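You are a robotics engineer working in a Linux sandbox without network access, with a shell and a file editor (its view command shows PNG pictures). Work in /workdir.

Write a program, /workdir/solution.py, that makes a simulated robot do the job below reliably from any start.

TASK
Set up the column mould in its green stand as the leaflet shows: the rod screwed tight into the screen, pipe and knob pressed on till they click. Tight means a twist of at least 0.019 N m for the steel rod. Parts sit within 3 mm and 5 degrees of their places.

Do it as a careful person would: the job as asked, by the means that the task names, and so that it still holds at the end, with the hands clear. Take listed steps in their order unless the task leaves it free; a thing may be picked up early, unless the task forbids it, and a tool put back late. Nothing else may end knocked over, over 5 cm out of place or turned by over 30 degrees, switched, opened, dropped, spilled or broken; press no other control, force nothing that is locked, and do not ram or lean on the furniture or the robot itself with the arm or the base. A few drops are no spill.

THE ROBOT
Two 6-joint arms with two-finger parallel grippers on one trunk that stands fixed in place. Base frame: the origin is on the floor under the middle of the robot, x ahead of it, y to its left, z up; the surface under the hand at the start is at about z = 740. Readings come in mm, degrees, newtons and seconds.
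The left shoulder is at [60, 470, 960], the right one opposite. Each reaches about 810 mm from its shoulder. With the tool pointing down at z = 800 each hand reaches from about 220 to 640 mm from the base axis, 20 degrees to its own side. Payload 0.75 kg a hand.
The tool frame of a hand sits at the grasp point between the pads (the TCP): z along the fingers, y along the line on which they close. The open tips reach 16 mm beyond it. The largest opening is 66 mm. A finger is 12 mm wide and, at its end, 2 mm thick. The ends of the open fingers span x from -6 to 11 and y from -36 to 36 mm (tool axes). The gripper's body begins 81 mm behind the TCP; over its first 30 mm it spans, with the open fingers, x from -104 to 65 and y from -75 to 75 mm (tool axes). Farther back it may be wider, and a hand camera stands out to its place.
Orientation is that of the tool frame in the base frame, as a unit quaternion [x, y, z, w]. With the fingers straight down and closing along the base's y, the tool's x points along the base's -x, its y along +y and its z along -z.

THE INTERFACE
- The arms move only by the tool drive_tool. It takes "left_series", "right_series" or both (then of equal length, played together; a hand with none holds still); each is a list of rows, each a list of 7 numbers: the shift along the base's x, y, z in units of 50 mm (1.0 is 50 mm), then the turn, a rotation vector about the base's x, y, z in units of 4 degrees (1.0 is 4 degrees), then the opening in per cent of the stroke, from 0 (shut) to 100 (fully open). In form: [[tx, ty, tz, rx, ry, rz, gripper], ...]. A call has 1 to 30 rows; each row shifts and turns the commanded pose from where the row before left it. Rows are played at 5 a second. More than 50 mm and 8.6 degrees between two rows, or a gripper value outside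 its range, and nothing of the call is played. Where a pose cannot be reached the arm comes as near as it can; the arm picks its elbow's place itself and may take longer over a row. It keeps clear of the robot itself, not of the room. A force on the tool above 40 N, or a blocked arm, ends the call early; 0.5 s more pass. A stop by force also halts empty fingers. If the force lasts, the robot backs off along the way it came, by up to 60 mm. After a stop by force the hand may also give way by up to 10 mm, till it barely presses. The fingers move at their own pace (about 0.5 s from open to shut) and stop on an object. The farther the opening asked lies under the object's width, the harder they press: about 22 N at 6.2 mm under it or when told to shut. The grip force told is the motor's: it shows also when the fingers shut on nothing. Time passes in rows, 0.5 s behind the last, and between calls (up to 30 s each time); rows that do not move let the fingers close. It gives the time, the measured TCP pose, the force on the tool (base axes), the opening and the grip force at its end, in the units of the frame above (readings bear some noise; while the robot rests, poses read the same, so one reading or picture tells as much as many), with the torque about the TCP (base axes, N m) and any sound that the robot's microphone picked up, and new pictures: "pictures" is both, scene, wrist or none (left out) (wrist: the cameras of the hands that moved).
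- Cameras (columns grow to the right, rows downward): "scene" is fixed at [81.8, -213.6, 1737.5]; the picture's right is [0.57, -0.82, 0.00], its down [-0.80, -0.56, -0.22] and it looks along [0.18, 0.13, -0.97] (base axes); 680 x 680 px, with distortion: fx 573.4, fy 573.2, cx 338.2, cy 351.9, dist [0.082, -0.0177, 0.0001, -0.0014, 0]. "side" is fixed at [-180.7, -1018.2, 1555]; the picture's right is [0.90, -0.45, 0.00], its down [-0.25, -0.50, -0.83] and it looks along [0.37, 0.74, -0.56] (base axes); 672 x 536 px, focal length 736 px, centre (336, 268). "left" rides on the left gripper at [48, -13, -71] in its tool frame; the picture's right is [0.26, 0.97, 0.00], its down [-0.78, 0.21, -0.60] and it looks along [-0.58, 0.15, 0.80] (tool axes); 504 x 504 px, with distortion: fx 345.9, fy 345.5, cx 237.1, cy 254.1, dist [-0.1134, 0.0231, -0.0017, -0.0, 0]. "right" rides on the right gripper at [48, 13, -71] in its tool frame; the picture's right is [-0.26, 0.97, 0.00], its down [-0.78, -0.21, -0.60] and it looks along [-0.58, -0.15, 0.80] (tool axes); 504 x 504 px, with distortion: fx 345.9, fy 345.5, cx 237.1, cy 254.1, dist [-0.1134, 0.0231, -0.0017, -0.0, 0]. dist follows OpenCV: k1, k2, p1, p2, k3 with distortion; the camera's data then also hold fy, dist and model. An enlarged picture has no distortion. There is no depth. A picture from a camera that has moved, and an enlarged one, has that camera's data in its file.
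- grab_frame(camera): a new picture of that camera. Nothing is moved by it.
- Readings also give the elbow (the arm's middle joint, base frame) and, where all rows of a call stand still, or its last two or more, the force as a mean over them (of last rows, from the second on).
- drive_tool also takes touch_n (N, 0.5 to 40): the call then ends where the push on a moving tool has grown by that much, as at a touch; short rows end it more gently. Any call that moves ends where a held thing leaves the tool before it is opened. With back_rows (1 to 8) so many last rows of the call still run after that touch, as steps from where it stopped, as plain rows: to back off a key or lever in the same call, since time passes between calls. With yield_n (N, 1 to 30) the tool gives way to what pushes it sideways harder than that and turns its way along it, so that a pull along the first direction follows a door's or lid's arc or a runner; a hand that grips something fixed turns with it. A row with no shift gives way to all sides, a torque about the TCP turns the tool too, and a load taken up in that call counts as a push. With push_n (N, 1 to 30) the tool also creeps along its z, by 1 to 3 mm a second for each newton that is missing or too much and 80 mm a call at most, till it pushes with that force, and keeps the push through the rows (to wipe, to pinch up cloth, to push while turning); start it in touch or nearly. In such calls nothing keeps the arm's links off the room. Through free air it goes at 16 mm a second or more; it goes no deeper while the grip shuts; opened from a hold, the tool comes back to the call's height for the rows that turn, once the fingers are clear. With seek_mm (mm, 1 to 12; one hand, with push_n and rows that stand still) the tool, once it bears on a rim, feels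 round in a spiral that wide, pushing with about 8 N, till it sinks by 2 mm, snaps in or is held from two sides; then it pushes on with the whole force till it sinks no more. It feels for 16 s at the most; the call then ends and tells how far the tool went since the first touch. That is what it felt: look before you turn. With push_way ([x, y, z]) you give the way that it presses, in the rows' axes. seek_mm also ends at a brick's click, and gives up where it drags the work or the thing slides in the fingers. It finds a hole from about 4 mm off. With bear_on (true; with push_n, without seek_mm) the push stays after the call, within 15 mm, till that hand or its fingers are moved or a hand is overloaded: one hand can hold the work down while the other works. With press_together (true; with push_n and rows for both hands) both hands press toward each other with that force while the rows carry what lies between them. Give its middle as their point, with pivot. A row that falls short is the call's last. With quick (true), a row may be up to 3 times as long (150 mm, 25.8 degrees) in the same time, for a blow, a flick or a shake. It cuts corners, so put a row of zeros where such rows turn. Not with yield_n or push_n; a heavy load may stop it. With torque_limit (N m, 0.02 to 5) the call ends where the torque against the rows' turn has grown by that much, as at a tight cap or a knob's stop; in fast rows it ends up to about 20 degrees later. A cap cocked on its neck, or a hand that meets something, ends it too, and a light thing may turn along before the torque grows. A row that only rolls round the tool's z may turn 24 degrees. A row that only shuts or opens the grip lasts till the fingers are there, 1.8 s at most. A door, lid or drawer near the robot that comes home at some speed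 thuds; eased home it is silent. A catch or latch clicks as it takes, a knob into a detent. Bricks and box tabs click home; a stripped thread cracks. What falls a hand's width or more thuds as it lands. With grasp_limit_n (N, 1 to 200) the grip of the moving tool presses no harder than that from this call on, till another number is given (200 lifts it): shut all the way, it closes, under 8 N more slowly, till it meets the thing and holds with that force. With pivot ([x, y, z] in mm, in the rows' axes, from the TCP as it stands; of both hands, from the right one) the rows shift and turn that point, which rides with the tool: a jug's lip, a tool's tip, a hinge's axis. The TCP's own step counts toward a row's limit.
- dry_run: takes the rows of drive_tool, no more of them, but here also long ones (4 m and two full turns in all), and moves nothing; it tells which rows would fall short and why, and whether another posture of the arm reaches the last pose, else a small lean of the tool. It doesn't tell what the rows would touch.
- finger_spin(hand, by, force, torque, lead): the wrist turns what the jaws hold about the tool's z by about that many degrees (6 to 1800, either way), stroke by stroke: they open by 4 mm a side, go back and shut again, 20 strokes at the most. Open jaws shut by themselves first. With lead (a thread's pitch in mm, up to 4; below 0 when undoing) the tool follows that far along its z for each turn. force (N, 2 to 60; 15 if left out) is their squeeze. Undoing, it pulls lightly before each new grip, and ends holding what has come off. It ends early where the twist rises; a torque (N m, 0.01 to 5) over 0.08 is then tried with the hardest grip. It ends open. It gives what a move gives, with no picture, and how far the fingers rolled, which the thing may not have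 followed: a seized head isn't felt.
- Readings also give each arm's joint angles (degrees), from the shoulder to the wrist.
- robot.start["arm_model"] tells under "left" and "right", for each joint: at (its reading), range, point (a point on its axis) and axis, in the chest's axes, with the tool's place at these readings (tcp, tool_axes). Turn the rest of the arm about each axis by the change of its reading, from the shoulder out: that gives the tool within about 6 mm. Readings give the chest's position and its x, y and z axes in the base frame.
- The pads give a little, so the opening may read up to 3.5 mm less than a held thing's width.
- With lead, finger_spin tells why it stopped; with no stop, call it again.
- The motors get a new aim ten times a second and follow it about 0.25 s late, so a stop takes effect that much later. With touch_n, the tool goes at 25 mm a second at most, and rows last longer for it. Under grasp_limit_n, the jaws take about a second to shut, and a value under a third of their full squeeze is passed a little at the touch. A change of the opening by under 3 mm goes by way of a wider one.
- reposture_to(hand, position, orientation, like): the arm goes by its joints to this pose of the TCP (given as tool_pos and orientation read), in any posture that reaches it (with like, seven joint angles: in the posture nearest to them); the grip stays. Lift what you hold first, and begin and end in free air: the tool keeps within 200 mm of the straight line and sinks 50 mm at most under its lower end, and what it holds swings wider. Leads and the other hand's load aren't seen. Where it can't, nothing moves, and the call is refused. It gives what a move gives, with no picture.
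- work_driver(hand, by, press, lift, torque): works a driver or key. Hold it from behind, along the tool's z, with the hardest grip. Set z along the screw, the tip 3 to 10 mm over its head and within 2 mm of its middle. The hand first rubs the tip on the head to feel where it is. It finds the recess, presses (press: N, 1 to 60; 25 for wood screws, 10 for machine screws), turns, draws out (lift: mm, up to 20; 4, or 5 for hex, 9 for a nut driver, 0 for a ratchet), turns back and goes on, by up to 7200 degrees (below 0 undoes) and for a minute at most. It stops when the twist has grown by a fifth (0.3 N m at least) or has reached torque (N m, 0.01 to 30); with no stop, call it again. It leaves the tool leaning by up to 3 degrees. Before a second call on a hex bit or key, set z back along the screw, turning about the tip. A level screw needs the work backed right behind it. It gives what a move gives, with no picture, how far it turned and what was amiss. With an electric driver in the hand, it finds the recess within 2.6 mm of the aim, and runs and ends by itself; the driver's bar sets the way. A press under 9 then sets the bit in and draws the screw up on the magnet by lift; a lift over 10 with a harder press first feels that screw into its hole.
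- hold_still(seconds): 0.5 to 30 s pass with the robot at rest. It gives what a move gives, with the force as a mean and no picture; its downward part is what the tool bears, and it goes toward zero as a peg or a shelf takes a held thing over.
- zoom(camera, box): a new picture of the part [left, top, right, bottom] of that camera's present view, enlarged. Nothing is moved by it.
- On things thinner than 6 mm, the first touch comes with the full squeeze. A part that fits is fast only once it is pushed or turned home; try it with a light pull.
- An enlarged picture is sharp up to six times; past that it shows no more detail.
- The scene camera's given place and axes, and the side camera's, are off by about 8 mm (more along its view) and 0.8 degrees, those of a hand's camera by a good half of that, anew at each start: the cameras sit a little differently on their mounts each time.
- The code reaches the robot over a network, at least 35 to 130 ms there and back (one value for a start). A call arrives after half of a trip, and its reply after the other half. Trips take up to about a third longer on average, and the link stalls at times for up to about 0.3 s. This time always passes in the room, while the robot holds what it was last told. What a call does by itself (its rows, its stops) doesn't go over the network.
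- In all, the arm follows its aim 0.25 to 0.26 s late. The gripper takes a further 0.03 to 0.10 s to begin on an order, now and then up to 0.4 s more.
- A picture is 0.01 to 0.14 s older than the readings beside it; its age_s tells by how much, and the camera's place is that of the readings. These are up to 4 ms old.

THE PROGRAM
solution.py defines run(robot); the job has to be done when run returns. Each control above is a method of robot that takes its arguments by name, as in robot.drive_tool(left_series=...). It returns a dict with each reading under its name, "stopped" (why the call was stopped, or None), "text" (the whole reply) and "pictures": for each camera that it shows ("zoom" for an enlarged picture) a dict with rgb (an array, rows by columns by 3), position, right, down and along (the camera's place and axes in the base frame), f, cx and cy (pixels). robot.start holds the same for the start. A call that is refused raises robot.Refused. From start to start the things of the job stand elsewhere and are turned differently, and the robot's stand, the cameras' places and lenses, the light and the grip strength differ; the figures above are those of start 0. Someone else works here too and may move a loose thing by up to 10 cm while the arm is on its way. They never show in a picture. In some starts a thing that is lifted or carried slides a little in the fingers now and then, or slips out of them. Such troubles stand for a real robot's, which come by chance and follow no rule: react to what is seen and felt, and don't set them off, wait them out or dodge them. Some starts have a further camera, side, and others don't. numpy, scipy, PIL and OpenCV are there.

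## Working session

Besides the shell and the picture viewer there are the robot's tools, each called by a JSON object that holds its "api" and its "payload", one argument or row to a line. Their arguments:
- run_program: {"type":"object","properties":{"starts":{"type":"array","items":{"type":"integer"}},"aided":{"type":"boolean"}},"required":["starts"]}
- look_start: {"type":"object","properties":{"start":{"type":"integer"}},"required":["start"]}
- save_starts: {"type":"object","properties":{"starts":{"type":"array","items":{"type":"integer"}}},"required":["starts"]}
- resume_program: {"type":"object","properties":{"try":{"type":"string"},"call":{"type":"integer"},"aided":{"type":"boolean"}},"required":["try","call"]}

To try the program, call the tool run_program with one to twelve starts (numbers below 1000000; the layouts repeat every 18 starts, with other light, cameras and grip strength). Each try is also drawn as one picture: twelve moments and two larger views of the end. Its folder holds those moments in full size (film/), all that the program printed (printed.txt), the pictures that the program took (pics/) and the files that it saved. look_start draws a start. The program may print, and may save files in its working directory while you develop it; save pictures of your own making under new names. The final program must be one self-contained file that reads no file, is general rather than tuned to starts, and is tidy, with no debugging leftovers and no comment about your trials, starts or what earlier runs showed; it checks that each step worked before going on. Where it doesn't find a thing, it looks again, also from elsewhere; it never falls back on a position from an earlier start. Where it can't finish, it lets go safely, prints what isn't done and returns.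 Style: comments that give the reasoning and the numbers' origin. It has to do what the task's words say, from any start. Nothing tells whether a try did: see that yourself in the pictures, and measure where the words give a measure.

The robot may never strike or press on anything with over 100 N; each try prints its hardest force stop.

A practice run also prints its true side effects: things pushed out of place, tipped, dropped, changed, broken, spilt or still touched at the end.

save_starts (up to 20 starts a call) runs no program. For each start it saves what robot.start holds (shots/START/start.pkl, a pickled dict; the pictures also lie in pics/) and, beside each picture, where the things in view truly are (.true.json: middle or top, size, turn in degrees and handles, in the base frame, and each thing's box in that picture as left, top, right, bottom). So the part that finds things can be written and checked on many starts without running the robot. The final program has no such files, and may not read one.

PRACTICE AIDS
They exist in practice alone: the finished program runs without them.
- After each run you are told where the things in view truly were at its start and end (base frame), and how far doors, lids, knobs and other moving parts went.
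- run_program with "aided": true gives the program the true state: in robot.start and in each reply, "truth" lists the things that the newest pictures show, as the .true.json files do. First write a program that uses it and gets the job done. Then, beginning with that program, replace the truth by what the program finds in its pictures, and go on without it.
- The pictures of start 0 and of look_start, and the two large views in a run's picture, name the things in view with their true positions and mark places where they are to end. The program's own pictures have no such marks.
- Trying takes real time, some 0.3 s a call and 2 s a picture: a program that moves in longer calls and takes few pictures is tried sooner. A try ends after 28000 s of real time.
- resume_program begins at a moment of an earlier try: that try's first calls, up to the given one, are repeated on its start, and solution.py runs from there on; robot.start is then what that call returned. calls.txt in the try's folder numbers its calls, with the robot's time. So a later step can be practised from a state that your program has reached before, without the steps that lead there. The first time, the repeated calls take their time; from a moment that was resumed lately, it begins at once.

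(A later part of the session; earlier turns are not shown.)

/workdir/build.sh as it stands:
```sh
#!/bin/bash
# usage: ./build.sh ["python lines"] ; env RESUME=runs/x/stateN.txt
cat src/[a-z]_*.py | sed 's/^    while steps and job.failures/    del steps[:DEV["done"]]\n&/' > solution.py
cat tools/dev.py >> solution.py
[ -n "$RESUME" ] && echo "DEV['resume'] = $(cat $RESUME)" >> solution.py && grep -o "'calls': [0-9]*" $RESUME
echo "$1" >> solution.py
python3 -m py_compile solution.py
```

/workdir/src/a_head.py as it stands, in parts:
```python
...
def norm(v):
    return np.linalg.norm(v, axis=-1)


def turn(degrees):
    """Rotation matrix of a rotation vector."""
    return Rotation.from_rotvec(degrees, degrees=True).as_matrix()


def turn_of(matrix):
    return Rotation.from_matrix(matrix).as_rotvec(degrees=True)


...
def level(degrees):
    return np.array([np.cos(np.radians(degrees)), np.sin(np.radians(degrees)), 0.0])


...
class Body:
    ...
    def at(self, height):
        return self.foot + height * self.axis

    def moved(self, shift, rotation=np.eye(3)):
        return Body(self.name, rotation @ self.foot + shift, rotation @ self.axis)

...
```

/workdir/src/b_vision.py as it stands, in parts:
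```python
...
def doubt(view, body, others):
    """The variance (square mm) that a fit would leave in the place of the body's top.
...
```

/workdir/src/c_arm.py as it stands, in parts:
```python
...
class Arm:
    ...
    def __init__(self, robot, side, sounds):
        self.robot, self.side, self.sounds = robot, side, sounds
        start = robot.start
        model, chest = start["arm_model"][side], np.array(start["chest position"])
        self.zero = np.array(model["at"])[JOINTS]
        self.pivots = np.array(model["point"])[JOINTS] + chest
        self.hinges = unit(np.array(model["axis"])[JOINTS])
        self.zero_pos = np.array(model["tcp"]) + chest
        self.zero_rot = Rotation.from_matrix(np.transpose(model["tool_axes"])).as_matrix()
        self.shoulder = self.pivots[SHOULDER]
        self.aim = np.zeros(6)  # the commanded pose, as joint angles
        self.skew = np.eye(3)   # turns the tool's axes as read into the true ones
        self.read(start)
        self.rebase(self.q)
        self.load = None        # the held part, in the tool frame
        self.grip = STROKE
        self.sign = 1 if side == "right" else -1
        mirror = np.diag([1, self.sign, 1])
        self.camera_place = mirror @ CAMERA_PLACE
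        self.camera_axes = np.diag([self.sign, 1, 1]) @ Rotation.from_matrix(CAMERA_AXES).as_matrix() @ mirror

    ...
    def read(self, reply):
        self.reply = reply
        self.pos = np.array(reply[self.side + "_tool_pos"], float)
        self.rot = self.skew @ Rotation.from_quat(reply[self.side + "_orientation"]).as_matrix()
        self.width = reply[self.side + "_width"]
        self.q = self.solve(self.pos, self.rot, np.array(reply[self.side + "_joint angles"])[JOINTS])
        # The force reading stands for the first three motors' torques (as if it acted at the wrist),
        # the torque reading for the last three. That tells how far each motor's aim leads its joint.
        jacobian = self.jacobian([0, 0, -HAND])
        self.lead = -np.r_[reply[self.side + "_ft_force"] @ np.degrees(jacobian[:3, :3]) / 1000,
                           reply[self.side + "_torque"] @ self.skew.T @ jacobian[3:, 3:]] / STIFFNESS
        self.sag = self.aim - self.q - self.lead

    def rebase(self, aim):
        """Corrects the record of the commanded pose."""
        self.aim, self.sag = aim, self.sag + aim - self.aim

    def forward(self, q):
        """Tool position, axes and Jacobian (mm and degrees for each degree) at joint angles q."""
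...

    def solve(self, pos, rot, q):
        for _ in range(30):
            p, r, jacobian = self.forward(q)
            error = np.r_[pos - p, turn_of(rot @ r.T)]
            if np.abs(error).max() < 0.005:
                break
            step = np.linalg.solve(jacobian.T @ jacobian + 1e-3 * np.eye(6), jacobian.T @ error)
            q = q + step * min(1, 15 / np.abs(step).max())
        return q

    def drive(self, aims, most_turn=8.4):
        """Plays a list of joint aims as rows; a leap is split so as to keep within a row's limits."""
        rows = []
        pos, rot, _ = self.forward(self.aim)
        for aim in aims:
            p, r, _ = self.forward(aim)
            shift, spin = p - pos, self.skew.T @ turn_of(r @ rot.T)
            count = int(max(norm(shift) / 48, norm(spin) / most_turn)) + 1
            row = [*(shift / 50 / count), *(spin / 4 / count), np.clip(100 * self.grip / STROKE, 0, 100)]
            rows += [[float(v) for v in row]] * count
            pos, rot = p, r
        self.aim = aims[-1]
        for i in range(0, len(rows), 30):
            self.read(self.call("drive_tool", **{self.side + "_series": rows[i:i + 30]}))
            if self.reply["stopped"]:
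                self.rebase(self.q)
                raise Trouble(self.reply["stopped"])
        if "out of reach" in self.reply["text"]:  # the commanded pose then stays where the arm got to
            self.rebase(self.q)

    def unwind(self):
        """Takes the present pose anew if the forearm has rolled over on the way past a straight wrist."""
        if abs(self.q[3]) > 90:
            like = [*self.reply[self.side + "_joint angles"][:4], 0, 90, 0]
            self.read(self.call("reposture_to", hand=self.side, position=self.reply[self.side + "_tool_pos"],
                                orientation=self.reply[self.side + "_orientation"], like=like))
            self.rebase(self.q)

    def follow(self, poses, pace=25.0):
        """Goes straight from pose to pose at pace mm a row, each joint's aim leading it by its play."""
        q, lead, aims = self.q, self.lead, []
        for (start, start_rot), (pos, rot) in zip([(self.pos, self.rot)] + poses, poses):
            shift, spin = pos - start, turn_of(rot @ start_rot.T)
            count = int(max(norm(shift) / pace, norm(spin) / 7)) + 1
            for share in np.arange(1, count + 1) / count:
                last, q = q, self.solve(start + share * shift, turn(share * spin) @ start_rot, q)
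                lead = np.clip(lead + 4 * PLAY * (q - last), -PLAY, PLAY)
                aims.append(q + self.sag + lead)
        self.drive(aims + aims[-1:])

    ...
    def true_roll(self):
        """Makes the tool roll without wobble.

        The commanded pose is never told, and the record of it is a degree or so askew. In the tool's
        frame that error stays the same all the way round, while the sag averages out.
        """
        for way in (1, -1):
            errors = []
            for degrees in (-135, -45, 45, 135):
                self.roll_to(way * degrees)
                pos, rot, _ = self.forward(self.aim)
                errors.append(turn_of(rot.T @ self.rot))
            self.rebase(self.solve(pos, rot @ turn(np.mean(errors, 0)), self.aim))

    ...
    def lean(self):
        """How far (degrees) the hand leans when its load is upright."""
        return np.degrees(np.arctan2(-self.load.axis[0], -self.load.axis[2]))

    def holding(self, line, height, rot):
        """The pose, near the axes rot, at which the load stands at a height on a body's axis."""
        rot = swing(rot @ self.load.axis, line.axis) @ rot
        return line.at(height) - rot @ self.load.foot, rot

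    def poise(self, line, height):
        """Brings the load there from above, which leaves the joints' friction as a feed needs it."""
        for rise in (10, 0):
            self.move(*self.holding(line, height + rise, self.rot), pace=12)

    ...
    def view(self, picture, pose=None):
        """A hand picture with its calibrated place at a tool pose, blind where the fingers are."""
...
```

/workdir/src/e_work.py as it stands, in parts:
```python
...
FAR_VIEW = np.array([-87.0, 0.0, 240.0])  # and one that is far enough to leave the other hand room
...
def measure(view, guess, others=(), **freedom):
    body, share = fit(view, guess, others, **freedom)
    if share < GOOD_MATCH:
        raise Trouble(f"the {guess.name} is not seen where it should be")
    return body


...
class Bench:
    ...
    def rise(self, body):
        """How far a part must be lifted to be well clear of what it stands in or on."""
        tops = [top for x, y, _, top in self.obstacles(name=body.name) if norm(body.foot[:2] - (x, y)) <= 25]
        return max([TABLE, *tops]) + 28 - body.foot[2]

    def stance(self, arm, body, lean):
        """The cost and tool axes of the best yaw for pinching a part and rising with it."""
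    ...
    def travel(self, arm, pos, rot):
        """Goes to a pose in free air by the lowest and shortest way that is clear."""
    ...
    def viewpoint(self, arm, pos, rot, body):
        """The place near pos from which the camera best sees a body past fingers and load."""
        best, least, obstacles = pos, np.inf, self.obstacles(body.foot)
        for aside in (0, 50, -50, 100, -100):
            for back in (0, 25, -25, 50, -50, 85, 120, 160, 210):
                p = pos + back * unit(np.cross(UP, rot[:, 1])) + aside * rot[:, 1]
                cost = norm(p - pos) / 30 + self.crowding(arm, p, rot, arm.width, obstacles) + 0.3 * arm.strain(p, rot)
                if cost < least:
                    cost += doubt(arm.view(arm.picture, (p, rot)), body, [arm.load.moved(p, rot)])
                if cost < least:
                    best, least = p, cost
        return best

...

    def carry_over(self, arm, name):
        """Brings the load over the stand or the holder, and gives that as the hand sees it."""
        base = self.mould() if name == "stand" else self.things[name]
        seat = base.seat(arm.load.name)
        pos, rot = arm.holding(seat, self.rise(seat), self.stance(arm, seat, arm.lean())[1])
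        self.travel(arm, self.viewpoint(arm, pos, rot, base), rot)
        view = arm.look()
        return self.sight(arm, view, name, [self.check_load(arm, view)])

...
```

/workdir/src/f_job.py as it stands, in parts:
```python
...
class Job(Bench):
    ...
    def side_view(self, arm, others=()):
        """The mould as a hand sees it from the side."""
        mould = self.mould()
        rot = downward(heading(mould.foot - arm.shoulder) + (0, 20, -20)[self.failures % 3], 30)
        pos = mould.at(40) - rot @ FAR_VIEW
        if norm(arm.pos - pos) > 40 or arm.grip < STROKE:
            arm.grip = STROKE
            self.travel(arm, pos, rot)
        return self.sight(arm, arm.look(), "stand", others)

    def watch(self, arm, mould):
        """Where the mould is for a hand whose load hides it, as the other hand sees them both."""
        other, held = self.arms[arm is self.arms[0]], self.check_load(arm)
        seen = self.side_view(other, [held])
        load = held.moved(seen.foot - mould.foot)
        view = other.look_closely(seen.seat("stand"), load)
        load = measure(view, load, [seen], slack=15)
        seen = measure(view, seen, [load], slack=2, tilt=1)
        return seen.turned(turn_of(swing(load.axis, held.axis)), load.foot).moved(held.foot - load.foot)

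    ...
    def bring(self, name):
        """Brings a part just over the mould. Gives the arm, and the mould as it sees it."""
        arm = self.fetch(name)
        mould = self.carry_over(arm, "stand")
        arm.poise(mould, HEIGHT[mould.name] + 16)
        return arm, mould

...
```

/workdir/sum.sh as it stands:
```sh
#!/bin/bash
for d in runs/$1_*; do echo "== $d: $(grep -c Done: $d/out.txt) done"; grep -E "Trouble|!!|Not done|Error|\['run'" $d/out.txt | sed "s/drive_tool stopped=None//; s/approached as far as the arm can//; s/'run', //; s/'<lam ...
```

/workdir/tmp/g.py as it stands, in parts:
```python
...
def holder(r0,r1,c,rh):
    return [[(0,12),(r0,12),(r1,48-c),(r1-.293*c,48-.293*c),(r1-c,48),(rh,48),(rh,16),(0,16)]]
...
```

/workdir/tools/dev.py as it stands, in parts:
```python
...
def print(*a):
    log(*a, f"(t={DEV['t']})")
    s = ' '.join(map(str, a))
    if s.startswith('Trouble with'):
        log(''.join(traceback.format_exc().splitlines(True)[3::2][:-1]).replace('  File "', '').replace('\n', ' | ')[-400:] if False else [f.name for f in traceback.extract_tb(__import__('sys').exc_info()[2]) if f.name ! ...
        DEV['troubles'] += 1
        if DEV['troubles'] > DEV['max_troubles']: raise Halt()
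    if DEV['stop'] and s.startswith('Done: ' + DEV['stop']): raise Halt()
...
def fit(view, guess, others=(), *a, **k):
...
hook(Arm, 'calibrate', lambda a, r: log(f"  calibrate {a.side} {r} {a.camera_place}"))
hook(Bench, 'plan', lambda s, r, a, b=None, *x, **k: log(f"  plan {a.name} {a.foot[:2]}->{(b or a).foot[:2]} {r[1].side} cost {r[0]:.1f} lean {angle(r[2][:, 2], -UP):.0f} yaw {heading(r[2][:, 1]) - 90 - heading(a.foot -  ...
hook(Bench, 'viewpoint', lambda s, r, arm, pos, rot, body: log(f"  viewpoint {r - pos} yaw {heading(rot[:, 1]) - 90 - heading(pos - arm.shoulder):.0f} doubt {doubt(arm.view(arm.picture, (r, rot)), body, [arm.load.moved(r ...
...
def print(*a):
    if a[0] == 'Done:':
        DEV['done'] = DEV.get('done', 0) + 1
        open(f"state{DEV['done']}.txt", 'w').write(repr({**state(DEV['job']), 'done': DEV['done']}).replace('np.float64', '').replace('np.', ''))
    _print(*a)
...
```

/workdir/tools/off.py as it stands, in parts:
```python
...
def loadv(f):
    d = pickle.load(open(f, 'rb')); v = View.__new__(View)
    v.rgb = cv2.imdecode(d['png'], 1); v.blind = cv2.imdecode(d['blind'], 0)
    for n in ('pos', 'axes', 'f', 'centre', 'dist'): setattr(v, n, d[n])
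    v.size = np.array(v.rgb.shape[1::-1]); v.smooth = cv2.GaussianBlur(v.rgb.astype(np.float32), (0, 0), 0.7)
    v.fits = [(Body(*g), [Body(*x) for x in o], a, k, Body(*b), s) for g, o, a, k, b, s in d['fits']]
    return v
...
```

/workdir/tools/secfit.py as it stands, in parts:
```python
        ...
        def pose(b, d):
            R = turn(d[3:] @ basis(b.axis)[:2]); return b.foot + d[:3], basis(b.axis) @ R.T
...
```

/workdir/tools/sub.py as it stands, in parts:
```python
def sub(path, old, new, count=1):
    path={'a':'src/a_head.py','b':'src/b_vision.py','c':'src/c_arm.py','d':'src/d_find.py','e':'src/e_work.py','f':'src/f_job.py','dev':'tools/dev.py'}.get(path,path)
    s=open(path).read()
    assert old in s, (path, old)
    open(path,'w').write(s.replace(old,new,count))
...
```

```bash
cd /workdir && cat tools/sub.py && cat > /tmp/p.py <<'EOF'
exec(open('tools/sub.py').read())
# C: sag from the pose error, damped
sub('c', """        self.aim = np.zeros(6)  # the commanded pose, as joint angles
        self.skew = np.eye(3)   # turns the tool's axes as read into the true ones
        self.read(start)
        self.rebase(self.q)
        self.load = None        # the held part, in the tool frame
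""", """        self.skew = np.eye(3)  # turns the tool's axes as read into the true ones
        self.read(start)
        self.aim = self.q      # the commanded pose, as joint angles
        self.load = None       # the held part, in the tool frame
""")
sub('c', """        self.sag = self.aim - self.q - self.lead

    def rebase(self, aim):
        \"\"\"Corrects the record of the commanded pose.\"\"\"
        self.aim, self.sag = aim, self.sag + aim - self.aim
""", """
    def sag(self):
        \"\"\"How far each joint hangs off its aim without that showing as a force.\"\"\"
        return self.toward(*self.forward(self.aim - self.lead)[:2], self.q, damping=0.005)
""")
sub('c', """    def solve(self, pos, rot, q):
        for _ in range(30):
            p, r, jacobian = self.forward(q)
            error = np.r_[pos - p, turn_of(rot @ r.T)]
            if np.abs(error).max() < 0.005:
                break
            step = np.linalg.solve(jacobian.T @ jacobian + 1e-3 * np.eye(6), jacobian.T @ error)
            q = q + step * min(1, 15 / np.abs(step).max())
        return q
""", """    def toward(self, pos, rot, q, damping=0.001):
        \"\"\"The joints' step from q toward a pose. The damping keeps it small where the wrist is straight.\"\"\"
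        p, r, jacobian = self.forward(q)
        error = np.r_[pos - p, turn_of(rot @ r.T)]
        return np.linalg.solve(jacobian.T @ jacobian + damping * np.eye(6), jacobian.T @ error)

    def solve(self, pos, rot, q):
        for _ in range(30):
            step = self.toward(pos, rot, q)
            if np.abs(step).max() < 0.0005:
                break
            q = q + step * min(1, 15 / np.abs(step).max())
        return q
""")
sub('c', """                self.rebase(self.q)
                raise Trouble""", """                self.aim = self.q
                raise Trouble""")
sub('c', """stays where the arm got to
            self.rebase(self.q)""", """stays where the arm got to
            self.aim = self.q""")
sub('c', """like=like))
            self.rebase(self.q)""", """like=like))
            self.aim = self.q""")
sub('c', "q, lead, aims = self.q, self.lead, []", "q, lead, sag, aims = self.q, self.lead, self.sag(), []")
sub('c', "aims.append(q + self.sag + lead)", "aims.append(q + sag + lead)")
sub('c', "self.rebase(self.solve(pos, rot @ turn(np.mean(errors, 0)), self.aim))", "self.aim = self.solve(pos, rot @ turn(np.mean(errors, 0)), self.aim)")
# B
sub('e', """        \"\"\"The place near pos from which the camera best sees a body past fingers and load.\"\"\"""",
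"""        \"\"\"The place near pos from which the camera best sees a body, 20 mm off or not, past fingers and load.\"\"\"""")
sub('e', "for back in (0, 25, -25, 50, -50, 85, 120, 160, 210):", "for back in (0, 25, -25, 50, -50, 85, 120):")
sub('e', """                    cost += doubt(arm.view(arm.picture, (p, rot)), body, [arm.load.moved(p, rot)])
""", """                    view, load = arm.view(arm.picture, (p, rot)), arm.load.moved(p, rot)
                    cost += np.mean([doubt(view, body.moved(20 * level(a)), [load]) for a in (0, 90, 180, 270)])
""")
# A
sub('e', """    def carry_over(self, arm, name):
        \"\"\"Brings the load over the stand or the holder, and gives that as the hand sees it.\"\"\"
        base = self.mould() if name == "stand" else self.things[name]
        seat = base.seat(arm.load.name)
        pos, rot = arm.holding(seat, self.rise(seat), self.stance(arm, seat, arm.lean())[1])
""", """    def above(self, arm, base):
        \"\"\"The pose at which the load hangs well clear over the mould or the holder.\"\"\"
        seat = base.seat(arm.load.name)
        return arm.holding(seat, self.rise(seat), self.stance(arm, seat, arm.lean())[1])

    def carry_over(self, arm, name):
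        \"\"\"Brings the load over the stand or the holder, and gives that as the hand sees it.\"\"\"
        base = self.mould() if name == "stand" else self.things[name]
        pos, rot = self.above(arm, base)
""")
sub('f', """        mould = self.carry_over(arm, "stand")
        arm.poise(""", """        if name == "pipe":
            self.travel(arm, *self.above(arm, self.mould()))
            mould = self.watch(arm, self.mould())
        else:
            mould = self.carry_over(arm, "stand")
        arm.poise(""")
sub('f', "pos = mould.at(40) - rot @ FAR_VIEW", "pos = mould.at(75) - rot @ FAR_VIEW")
sub('f', "load = measure(view, load, [seen], slack=15)", "load = measure(view, load, [seen], slack=28)")
EOF
python3 /tmp/p.py; grep -n "rebase\|\.sag" src/* tools/dev.py
sed -i "s/^hook(Bench, 'plan', lambda s, r, a, b=None, \*x, \*\*k: log(/hook(Bench, 'plan', lambda s, r, a, b=None, *x, **k: any(a is t for t in s.things.values()) and log(/" tools/dev.py; grep -n "'plan'" tools/dev.py | cut -c1-150
```

```text
def sub(path, old, new, count=1):
    path={'a':'src/a_head.py','b':'src/b_vision.py','c':'src/c_arm.py','d':'src/d_find.py','e':'src/e_work.py','f':'src/f_job.py','dev':'tools/dev.py'}.get(path,path)
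    s=open(path).read()
    assert old in s, (path, old)
    open(path,'w').write(s.replace(old,new,count))
def between(path, a, b, new):
    path={'a':'src/a_head.py','b':'src/b_vision.py','c':'src/c_arm.py','d':'src/d_find.py','e':'src/e_work.py','f':'src/f_job.py','dev':'tools/dev.py'}.get(path,path)
    s=open(path).read(); i=s.index(a); j=s.index(b,i+1) if b else len(s)
    open(path,'w').write(s[:i]+new+s[j:])
src/c_arm.py:144:        q, lead, sag, aims = self.q, self.lead, self.sag(), []
92:hook(Bench, 'plan', lambda s, r, a, b=None, *x, **k: any(a is t for t in s.things.values()) and log(f"  plan {a.name} {a.foot[:2]}->{(b or a).foot[
```

```bash
cd /workdir && sed -i 's/damping=0.005/damping=0.01/' src/c_arm.py && cat > exp/w2.py <<'EOF'
exec(open('/workdir/tools/off.py').read())
for f in sorted(glob.glob('runs/04[0-3]*/v*.pkl')):
    d=pickle.load(open(f,'rb'))
    if any(g[0]=='pipe' and k.get('slack')==15 for g,o,a,k,b,s in d['fits']):
        v=loadv(f)
        for g,o,a,k,b,s in v.fits:
            if g.name=='pipe':
                r=[]
                for sh in ([0,0,0],[20,0,0],[0,-20,5],[-15,15,-8]):
                    b2,s2=fit(v,b.moved(np.array(sh,float)),o,slack=28)
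                    r.append(f"{norm(b2.foot-b.foot):.1f}/{s2:.2f}")
                print(f,f"{s:.2f}",r)
EOF
python3 exp/w2.py; cat exp/v2.py | head -30
```

```text
runs/040_start16/v0418.pkl 0.99 ['0.0/0.99', '0.0/0.99', '0.0/0.99', '0.0/0.99']
runs/040_start16/v0425.pkl 1.00 ['0.0/1.00', '0.0/1.00', '0.0/1.00', '0.0/1.00']
runs/043_start13/v0431.pkl 0.89 ['0.0/0.90', '0.0/0.90', '0.0/0.90', '0.0/0.90']
runs/043_start2/v0510.pkl 0.83 ['0.0/0.83', '0.0/0.83', '0.0/0.83', '0.0/0.83']
runs/043_start2/v0516.pkl 0.84 ['0.0/0.84', '0.0/0.84', '0.0/0.84', '0.0/0.84']
runs/043_start2/v0522.pkl 0.81 ['0.0/0.81', '0.0/0.80', '0.0/0.81', '0.0/0.81']
runs/043_start2/v0532.pkl 0.80 ['0.0/0.82', '0.0/0.81', '0.0/0.81', '0.0/0.80']
runs/043_start4/v0459.pkl 0.87 ['0.0/0.87', '0.0/0.87', '0.0/0.87', '0.0/0.87']
runs/043_start4/v0468.pkl 0.87 ['0.1/0.87', '0.1/0.87', '0.1/0.87', '0.1/0.87']
exec(open('/workdir/tools/off.py').read())
class R: pass
r=R(); r.start=pickle.load(open('shots/16/start.pkl','rb'))
j=Job(r); a=j.arms[0]; a.picture=r.start['pictures']['left']
j.things['stand']=Body('stand',np.array([290,-55,740.]),UP)
def cov(view, body, others, h):
    points, tangents, outline = visible_edges(view, body, others)
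    e = view.effects(points, tangents, body.motions(points, h))[outline] / 1
    return outline.sum(), np.sqrt(np.diag(np.linalg.inv(e.T @ e + np.diag([0.02, 0.02, 0.02, 1, 1]))))
for name,last,entry,opts in [('pipe','rod',40,[(25,97),(25,102),(30,95),(35,95),(35,88),(40,95),(40,80),(45,72),(50,62)]),('guide','pipe',200,[(0,11),(10,11),(15,11),(20,11),(25,11),(30,11)]),('collar','guide',139,[(0,32),(20,32),(35,32),(45,32)]),('knob','collar',210,[(0,14),(20,14),(35,14),(45,14)]),('rod','screen',40,[(10,120),(15,120),(20,120)])]:
    j.built=ORDER[:ORDER.index(last)+1]; m=j.mould()
    for L,h in opts:
        rot=downward(0,L); b=Body(name,m.at(entry+8),UP); a.pos=b.at(h)-rot@PINCH; a.rot=rot; a.load=a.to_tool(b); a.width=GRIPS[name][1]-1.5
        v=a.view(a.picture); t=m.seat(ENTRIES[name][0][0])
        s=f"{name} {L} {h} {cov(v,m,[b],entry)} taker n {visible_edges(v,t,[b,*j.parts(m,but=t.name)])[2].sum()}"
        seat=m.seat(name); pos,rot=a.holding(seat,j.rise(seat),j.stance(a,seat,L)[1]); p=j.viewpoint(a,pos,rot,m)
        print(s,'| vp',(p-pos)@np.c_[unit(np.cross(UP,rot[:,1])),rot[:,1]],cov(a.view(a.picture,(p,rot)),m,[a.load.moved(p,rot)],entry))
```

```bash
cd /workdir && ./build.sh "DEV['max_troubles']=6"
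```

```text
(no output)
```

{"api": "run_program", "payload": {
  "starts": [6,1,3,5,7,9,10,12],
  "aided": true
}}

```text
start 6: the program ran to its end; ended at 919 s after 704 calls; force stops 0; side effects: none; picture: runs/044_start6/film.png
truly, at the start (base frame, mm): iron stand middle [594.0, -55.0, 752.0], turned -89.0 degrees; end cup middle [405.0, -169.0, 753.0], turned -85.0 degrees; flower screen middle [361.0, -268.0, 751.0], turned 102.0 degrees; rod guide middle [411.0, -350.0, 750.0], turned 75.0 degrees; pouring collar middle [458.0, 69.0, 760.0], turned 126.0 degrees; steel rod middle [562.0, -225.0, 843.0], turned -116.0 degrees; mould pipe middle [527.0, 183.0, 795.0], turned -100.0 degrees; pull knob middle [596.0, -375.0, 751.0], turned -19.0 degrees; rod holder middle [562.0, -225.0, 764.0], turned -116.0 degrees
truly, at the end (base frame, mm): iron stand middle [395.0, -87.0, 752.0], turned -89.0 degrees; end cup middle [395.0, -87.0, 767.0], turned -72.0 degrees; flower screen middle [396.0, -88.0, 769.0], turned -43.0 degrees; rod guide middle [395.0, -88.0, 869.0], turned 105.0 degrees; pouring collar middle [396.0, -87.0, 891.0], turned 162.0 degrees; steel rod middle [396.0, -88.0, 863.0], turned -110.0 degrees; mould pipe middle [395.0, -87.0, 813.0], turned -156.0 degrees; pull knob middle [396.0, -88.0, 949.0], turned 30.0 degrees
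done 14 troubles 1 calls 704 t 918.5 cpu 96

start 1: the program ran to its end; ended at 886 s after 673 calls; force stops 0; side effects: none; picture: runs/044_start1/film.png
truly, at the start (base frame, mm): iron stand middle [478.0, -4.0, 752.0], turned 169.0 degrees; end cup middle [258.0, 116.0, 753.0], turned -80.0 degrees; flower screen middle [454.0, 143.0, 751.0], turned 154.0 degrees; rod guide middle [282.0, -155.0, 750.0], turned 98.0 degrees; pouring collar middle [324.0, -20.0, 760.0], turned 128.0 degrees; steel rod middle [402.0, -166.0, 843.0], turned -64.0 degrees; mould pipe middle [519.0, 241.0, 795.0], turned -150.0 degrees; pull knob middle [303.0, -290.0, 751.0], turned -174.0 degrees; rod holder middle [402.0, -166.0, 764.0], turned -64.0 degrees
truly, at the end (base frame, mm): iron stand middle [303.0, -20.0, 752.0], turned 165.0 degrees; end cup middle [304.0, -20.0, 767.0], turned -83.0 degrees; flower screen middle [304.0, -21.0, 769.0], turned -152.0 degrees; rod guide middle [304.0, -21.0, 869.0], turned 136.0 degrees; pouring collar middle [303.0, -21.0, 891.0], turned 138.0 degrees; steel rod middle [304.0, -21.0, 863.0], turned -156.0 degrees; mould pipe middle [304.0, -20.0, 813.0], turned 164.0 degrees; pull knob middle [304.0, -21.0, 949.0], turned -86.0 degrees; rod holder middle [401.0, -167.0, 764.0], turned -64.0 degrees
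done 14 troubles 0 calls 673 t 885.9 cpu 106

start 3: the program ran to its end; ended at 854 s after 656 calls; force stops 0; side effects: none; picture: runs/044_start3/film.png
truly, at the start (base frame, mm): iron stand middle [419.0, 3.0, 752.0], turned -86.0 degrees; end cup middle [277.0, 58.0, 753.0], turned -159.0 degrees; flower screen middle [443.0, -141.0, 751.0], turned -19.0 degrees; rod guide middle [392.0, -310.0, 750.0], turned 89.0 degrees; pouring collar middle [303.0, 180.0, 760.0], turned -100.0 degrees; steel rod middle [539.0, -170.0, 843.0], turned -100.0 degrees; mould pipe middle [436.0, 149.0, 795.0], turned -25.0 degrees; pull knob middle [258.0, -81.0, 751.0], turned 78.0 degrees; rod holder middle [539.0, -170.0, 764.0], turned -100.0 degrees
truly, at the end (base frame, mm): iron stand middle [343.0, -60.0, 752.0], turned -82.0 degrees; end cup middle [343.0, -59.0, 767.0], turned 174.0 degrees; rod guide middle [343.0, -59.0, 869.0], turned 124.0 degrees; pouring collar middle [343.0, -59.0, 891.0], turned -50.0 degrees; steel rod middle [344.0, -60.0, 863.0], turned 38.0 degrees; mould pipe middle [343.0, -59.0, 813.0], turned -2.0 degrees; pull knob middle [258.0, -81.0, 751.0], turned 78.0 degrees
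done 12 troubles 6 calls 656 t 853.7 cpu 94

start 5: the program ran to its end; ended at 937 s after 719 calls; force stops 0; side effects: none; picture: runs/044_start5/film.png
truly, at the start (base frame, mm): iron stand middle [457.0, 19.0, 752.0], turned 169.0 degrees; end cup middle [316.0, -73.0, 753.0], turned -75.0 degrees; flower screen middle [417.0, -312.0, 751.0], turned -47.0 degrees; rod guide middle [318.0, -181.0, 750.0], turned 105.0 degrees; pouring collar middle [405.0, 264.0, 760.0], turned 122.0 degrees; steel rod middle [438.0, -178.0, 843.0], turned -124.0 degrees; mould pipe middle [321.0, 83.0, 795.0], turned -156.0 degrees; pull knob middle [614.0, -70.0, 751.0], turned -53.0 degrees; rod holder middle [438.0, -178.0, 764.0], turned -124.0 degrees
truly, at the end (base frame, mm): iron stand middle [343.0, -48.0, 752.0], turned 174.0 degrees; end cup middle [343.0, -48.0, 767.0], turned -103.0 degrees; flower screen middle [343.0, -48.0, 769.0], turned 50.0 degrees; rod guide middle [343.0, -48.0, 869.0], turned 127.0 degrees; pouring collar middle [342.0, -49.0, 891.0], turned 153.0 degrees; steel rod middle [343.0, -48.0, 863.0], turned 89.0 degrees; mould pipe middle [343.0, -48.0, 813.0], turned -143.0 degrees; pull knob middle [343.0, -48.0, 949.0], turned -33.0 degrees; rod holder middle [437.0, -179.0, 764.0], turned -124.0 degrees
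done 14 troubles 1 calls 719 t 937.4 cpu 102

start 7: the program ran to its end; ended at 824 s after 660 calls; force stops 0; side effects: none; picture: runs/044_start7/film.png
truly, at the start (base frame, mm): iron stand middle [427.0, 49.0, 752.0], turned -88.0 degrees; end cup middle [262.0, -114.0, 753.0], turned -35.0 degrees; flower screen middle [265.0, -227.0, 751.0], turned -101.0 degrees; rod guide middle [405.0, -303.0, 750.0], turned 107.0 degrees; pouring collar middle [585.0, 140.0, 760.0], turned -109.0 degrees; steel rod middle [421.0, -100.0, 843.0], turned -72.0 degrees; mould pipe middle [570.0, 242.0, 795.0], turned 97.0 degrees; pull knob middle [529.0, -185.0, 751.0], turned 37.0 degrees; rod holder middle [421.0, -100.0, 764.0], turned -72.0 degrees
truly, at the end (base frame, mm): iron stand middle [293.0, 41.0, 752.0], turned -97.0 degrees; end cup middle [294.0, 40.0, 767.0], turned -32.0 degrees; flower screen middle [293.0, 39.0, 769.0], turned -143.0 degrees; rod guide middle [294.0, 40.0, 869.0], turned -156.0 degrees; pouring collar middle [294.0, 40.0, 891.0], turned -140.0 degrees; steel rod middle [293.0, 39.0, 863.0], turned 84.0 degrees; mould pipe middle [294.0, 40.0, 813.0], turned 82.0 degrees; pull knob middle [293.0, 40.0, 949.0], turned 69.0 degrees
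done 14 troubles 0 calls 660 t 824.4 cpu 90

start 9: the program ran to its end; ended at 886 s after 702 calls; force stops 0; side effects: none; picture: runs/044_start9/film.png
truly, at the start (base frame, mm): iron stand middle [532.0, -97.0, 752.0], turned -127.0 degrees; end cup middle [379.0, -32.0, 753.0], turned 88.0 degrees; flower screen middle [363.0, -268.0, 751.0], turned -140.0 degrees; rod guide middle [541.0, -398.0, 750.0], turned -133.0 degrees; pouring collar middle [418.0, 162.0, 760.0], turned 52.0 degrees; steel rod middle [596.0, -273.0, 843.0], turned -115.0 degrees; mould pipe middle [318.0, -164.0, 795.0], turned -48.0 degrees; pull knob middle [461.0, -311.0, 751.0], turned -77.0 degrees; rod holder middle [596.0, -273.0, 764.0], turned -115.0 degrees
truly, at the end (base frame, mm): iron stand middle [350.0, -48.0, 752.0], turned -126.0 degrees; end cup middle [351.0, -48.0, 767.0], turned 23.0 degrees; flower screen middle [351.0, -48.0, 769.0], turned 102.0 degrees; rod guide middle [351.0, -48.0, 869.0], turned -102.0 degrees; pouring collar middle [350.0, -48.0, 891.0], turned 78.0 degrees; steel rod middle [351.0, -48.0, 863.0], turned -43.0 degrees; mould pipe middle [351.0, -48.0, 813.0], turned -84.0 degrees; pull knob middle [351.0, -48.0, 949.0], turned -45.0 degrees; rod holder middle [595.0, -274.0, 764.0], turned -115.0 degrees
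done 14 troubles 1 calls 702 t 886.0 cpu 120

start 10: the program ran to its end; ended at 850 s after 676 calls; force stops 0; side effects: none; picture: runs/044_start10/film.png
truly, at the start (base frame, mm): iron stand middle [314.0, 166.0, 752.0], turned 99.0 degrees; end cup middle [264.0, -96.0, 753.0], turned -9.0 degrees; flower screen middle [454.0, -111.0, 751.0], turned 144.0 degrees; rod guide middle [585.0, -296.0, 750.0], turned -90.0 degrees; pouring collar middle [555.0, 75.0, 760.0], turned 4.0 degrees; steel rod middle [447.0, -304.0, 843.0], turned -81.0 degrees; mould pipe middle [302.0, -187.0, 795.0], turned -146.0 degrees; pull knob middle [337.0, -293.0, 751.0], turned -36.0 degrees; rod holder middle [447.0, -304.0, 764.0], turned -81.0 degrees
truly, at the end (base frame, mm): iron stand middle [316.0, -53.0, 752.0], turned 101.0 degrees; end cup middle [317.0, -52.0, 767.0], turned -44.0 degrees; flower screen middle [317.0, -52.0, 769.0], turned 133.0 degrees; rod guide middle [317.0, -52.0, 869.0], turned -50.0 degrees; pouring collar middle [318.0, -51.0, 891.0], turned -21.0 degrees; steel rod middle [317.0, -52.0, 863.0], turned 84.0 degrees; mould pipe middle [317.0, -52.0, 813.0], turned -90.0 degrees; pull knob middle [317.0, -52.0, 949.0], turned 18.0 degrees; rod holder middle [447.0, -304.0, 764.0], turned -81.0 degrees
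done 14 troubles 0 calls 676 t 849.7 cpu 90

start 12: the program ran to its end; ended at 817 s after 643 calls; force stops 0; side effects: none; picture: runs/044_start12/film.png
truly, at the start (base frame, mm): iron stand middle [500.0, -54.0, 752.0], turned -90.0 degrees; end cup middle [491.0, 249.0, 753.0], turned 0.0 degrees; flower screen middle [439.0, 109.0, 751.0], turned -139.0 degrees; rod guide middle [398.0, -315.0, 750.0], turned 126.0 degrees; pouring collar middle [546.0, 82.0, 760.0], turned -47.0 degrees; steel rod middle [489.0, -197.0, 843.0], turned -91.0 degrees; mould pipe middle [284.0, 84.0, 795.0], turned 70.0 degrees; pull knob middle [336.0, -155.0, 751.0], turned -111.0 degrees; rod holder middle [489.0, -197.0, 764.0], turned -91.0 degrees
truly, at the end (base frame, mm): iron stand middle [303.0, -51.0, 752.0], turned -88.0 degrees; end cup middle [303.0, -50.0, 767.0], turned -47.0 degrees; flower screen middle [303.0, -51.0, 769.0], turned 155.0 degrees; rod guide middle [303.0, -51.0, 869.0], turned 166.0 degrees; pouring collar middle [303.0, -50.0, 891.0], turned -77.0 degrees; steel rod middle [303.0, -51.0, 863.0], turned 31.0 degrees; mould pipe middle [303.0, -50.0, 813.0], turned 114.0 degrees; pull knob middle [303.0, -51.0, 949.0], turned -161.0 degrees; rod holder middle [488.0, -197.0, 764.0], turned -91.0 degrees
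done 14 troubles 0 calls 643 t 816.8 cpu 111
```

```bash
cd /workdir && ./sum.sh 044
```

```text
== runs/044_start1: 14 done
[502] !! ['heard: snap']
[665] !! ['heard: snap']
== runs/044_start10: 14 done
[492] !! ['heard: snap']
[668] !! ['heard: snap']
== runs/044_start12: 14 done
[467] !! ['heard: snap']
[635] !! ['heard: snap']
== runs/044_start3: 12 done
[461] !! ['heard: snap']
[594] !! ["right hand out of reach, : row 5 (row 5: the arm would meet the robot's body; short by 11.0 mm and 1.0 degrees)"]
[595] !! ["right hand out of reach, : row 1 (row 1: the arm would meet the robot's body; short by 19.0 mm and 2.0 degrees)"]
[596] Trouble with the knob on the rod: the knob is not seen near its place (t=762.8)
[596] ['put_in', 'lay_in', 'bring', 'fetch', 'pick', 'sight']
[605] !! ["right hand out of reach, : row 5 (row 5: the arm would meet the robot's body; short by 8.0 mm and 1.0 degrees)"]
[606] !! ["right hand out of reach, : row 1 (row 1: the arm would meet the robot's body; short by 19.0 mm and 1.0 degrees)"]
[607] Trouble with the knob on the rod: the knob is not seen near its place (t=779.1)
[607] ['put_in', 'lay_in', 'bring', 'fetch', 'pick', 'sight']
[616] !! ["right hand out of reach, : row 5 (row 5: the arm would meet the robot's body; short by 4.0 mm and 0.0 degrees)"]
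[617] !! ["right hand out of reach, : row 1 (row 1: the arm would meet the robot's body; short by 17.0 mm and 1.0 degrees)"]
[618] Trouble with the knob on the rod: the knob is not seen near its place (t=795.7)
[618] ['put_in', 'lay_in', 'bring', 'fetch', 'pick', 'sight']
[627] !! ["right hand out of reach, : row 6 (row 6: the arm would meet the robot's body; short by 15.0 mm and 1.0 degrees)"]
[628] !! ["right hand out of reach, : row 1 (row 1: the arm would meet the robot's body; short by 15.0 mm and 1.0 degrees)"]
[629] Trouble with the knob on the rod: the knob is not seen near its place (t=812.5)
[629] ['put_in', 'lay_in', 'bring', 'fetch', 'pick', 'sight']
[638] !! ["right hand out of reach, : row 5 (row 5: the arm would meet the robot's body; short by 10.0 mm and 1.0 degrees)"]
[639] !! ["right hand out of reach, : row 1 (row 1: the arm would meet the robot's body; short by 18.0 mm and 1.0 degrees)"]
[640] Trouble with the knob on the rod: the knob is not seen near its place (t=829.4)
[640] ['put_in', 'lay_in', 'bring', 'fetch', 'pick', 'sight']
[649] !! ["right hand out of reach, : row 5 (row 5: the arm would meet the robot's body; short by 3.0 mm and 0.0 degrees)"]
[650] !! ["right hand out of reach, : row 1 (row 1: the arm would meet the robot's body; short by 17.0 mm and 1.0 degrees)"]
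[651] Trouble with the knob on the rod: the knob is not seen near its place (t=845.3)
[651] ['put_in', 'lay_in', 'bring', 'fetch', 'pick', 'sight']
[656] Not done: the knob on the rod; pipe and knob clicked home (t=853.7)
== runs/044_start5: 14 done
[31] Trouble with bringing the stand within reach: the cup is not seen where it should be (t=49.1)
[31] ['draw_stand', 'shift', 'pick', 'grasp', 'measure']
[537] !! ['heard: snap']
[711] !! ['heard: snap']
== runs/044_start6: 14 done
[95] Trouble with the cup in the stand: the cup is not seen where it should be (t=144.7)
[95] ['put_in', 'lay_in', 'bring', 'fetch', 'pick', 'grasp', 'measure']
[522] !! ['heard: snap']
[696] !! ['heard: snap']
== runs/044_start7: 14 done
[233] !! ['right hand out of reach, : row 3 (row 3: the arm is stretched; short by 2.0 mm and 4.0 degrees)']
[235] !! ['right hand out of reach, : row 4 (row 4: the arm is stretched; short by 2.0 mm and 4.0 degrees)']
[236] !! ['right hand out of reach, : row 4 (row 4: the arm is stretched; short by 2.0 mm and 7.0 degrees)']
[240] !! ['right hand out of reach, : row 1 (row 1: the arm is stretched; short by 2.0 mm and 18.0 degrees)']
[241] !! ['right hand out of reach, : row 5 (row 5: the arm is stretched; short by 2.0 mm and 7.0 degrees)']
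[478] !! ['heard: snap']
[651] !! ['heard: snap']
== runs/044_start9: 14 done
[273] Trouble with the rod screwed tight: the stand is not seen near its place (t=347.0)
[273] ['tighten_rod', 'sight']
[519] !! ['heard: snap']
[694] !! ['heard: snap']
```

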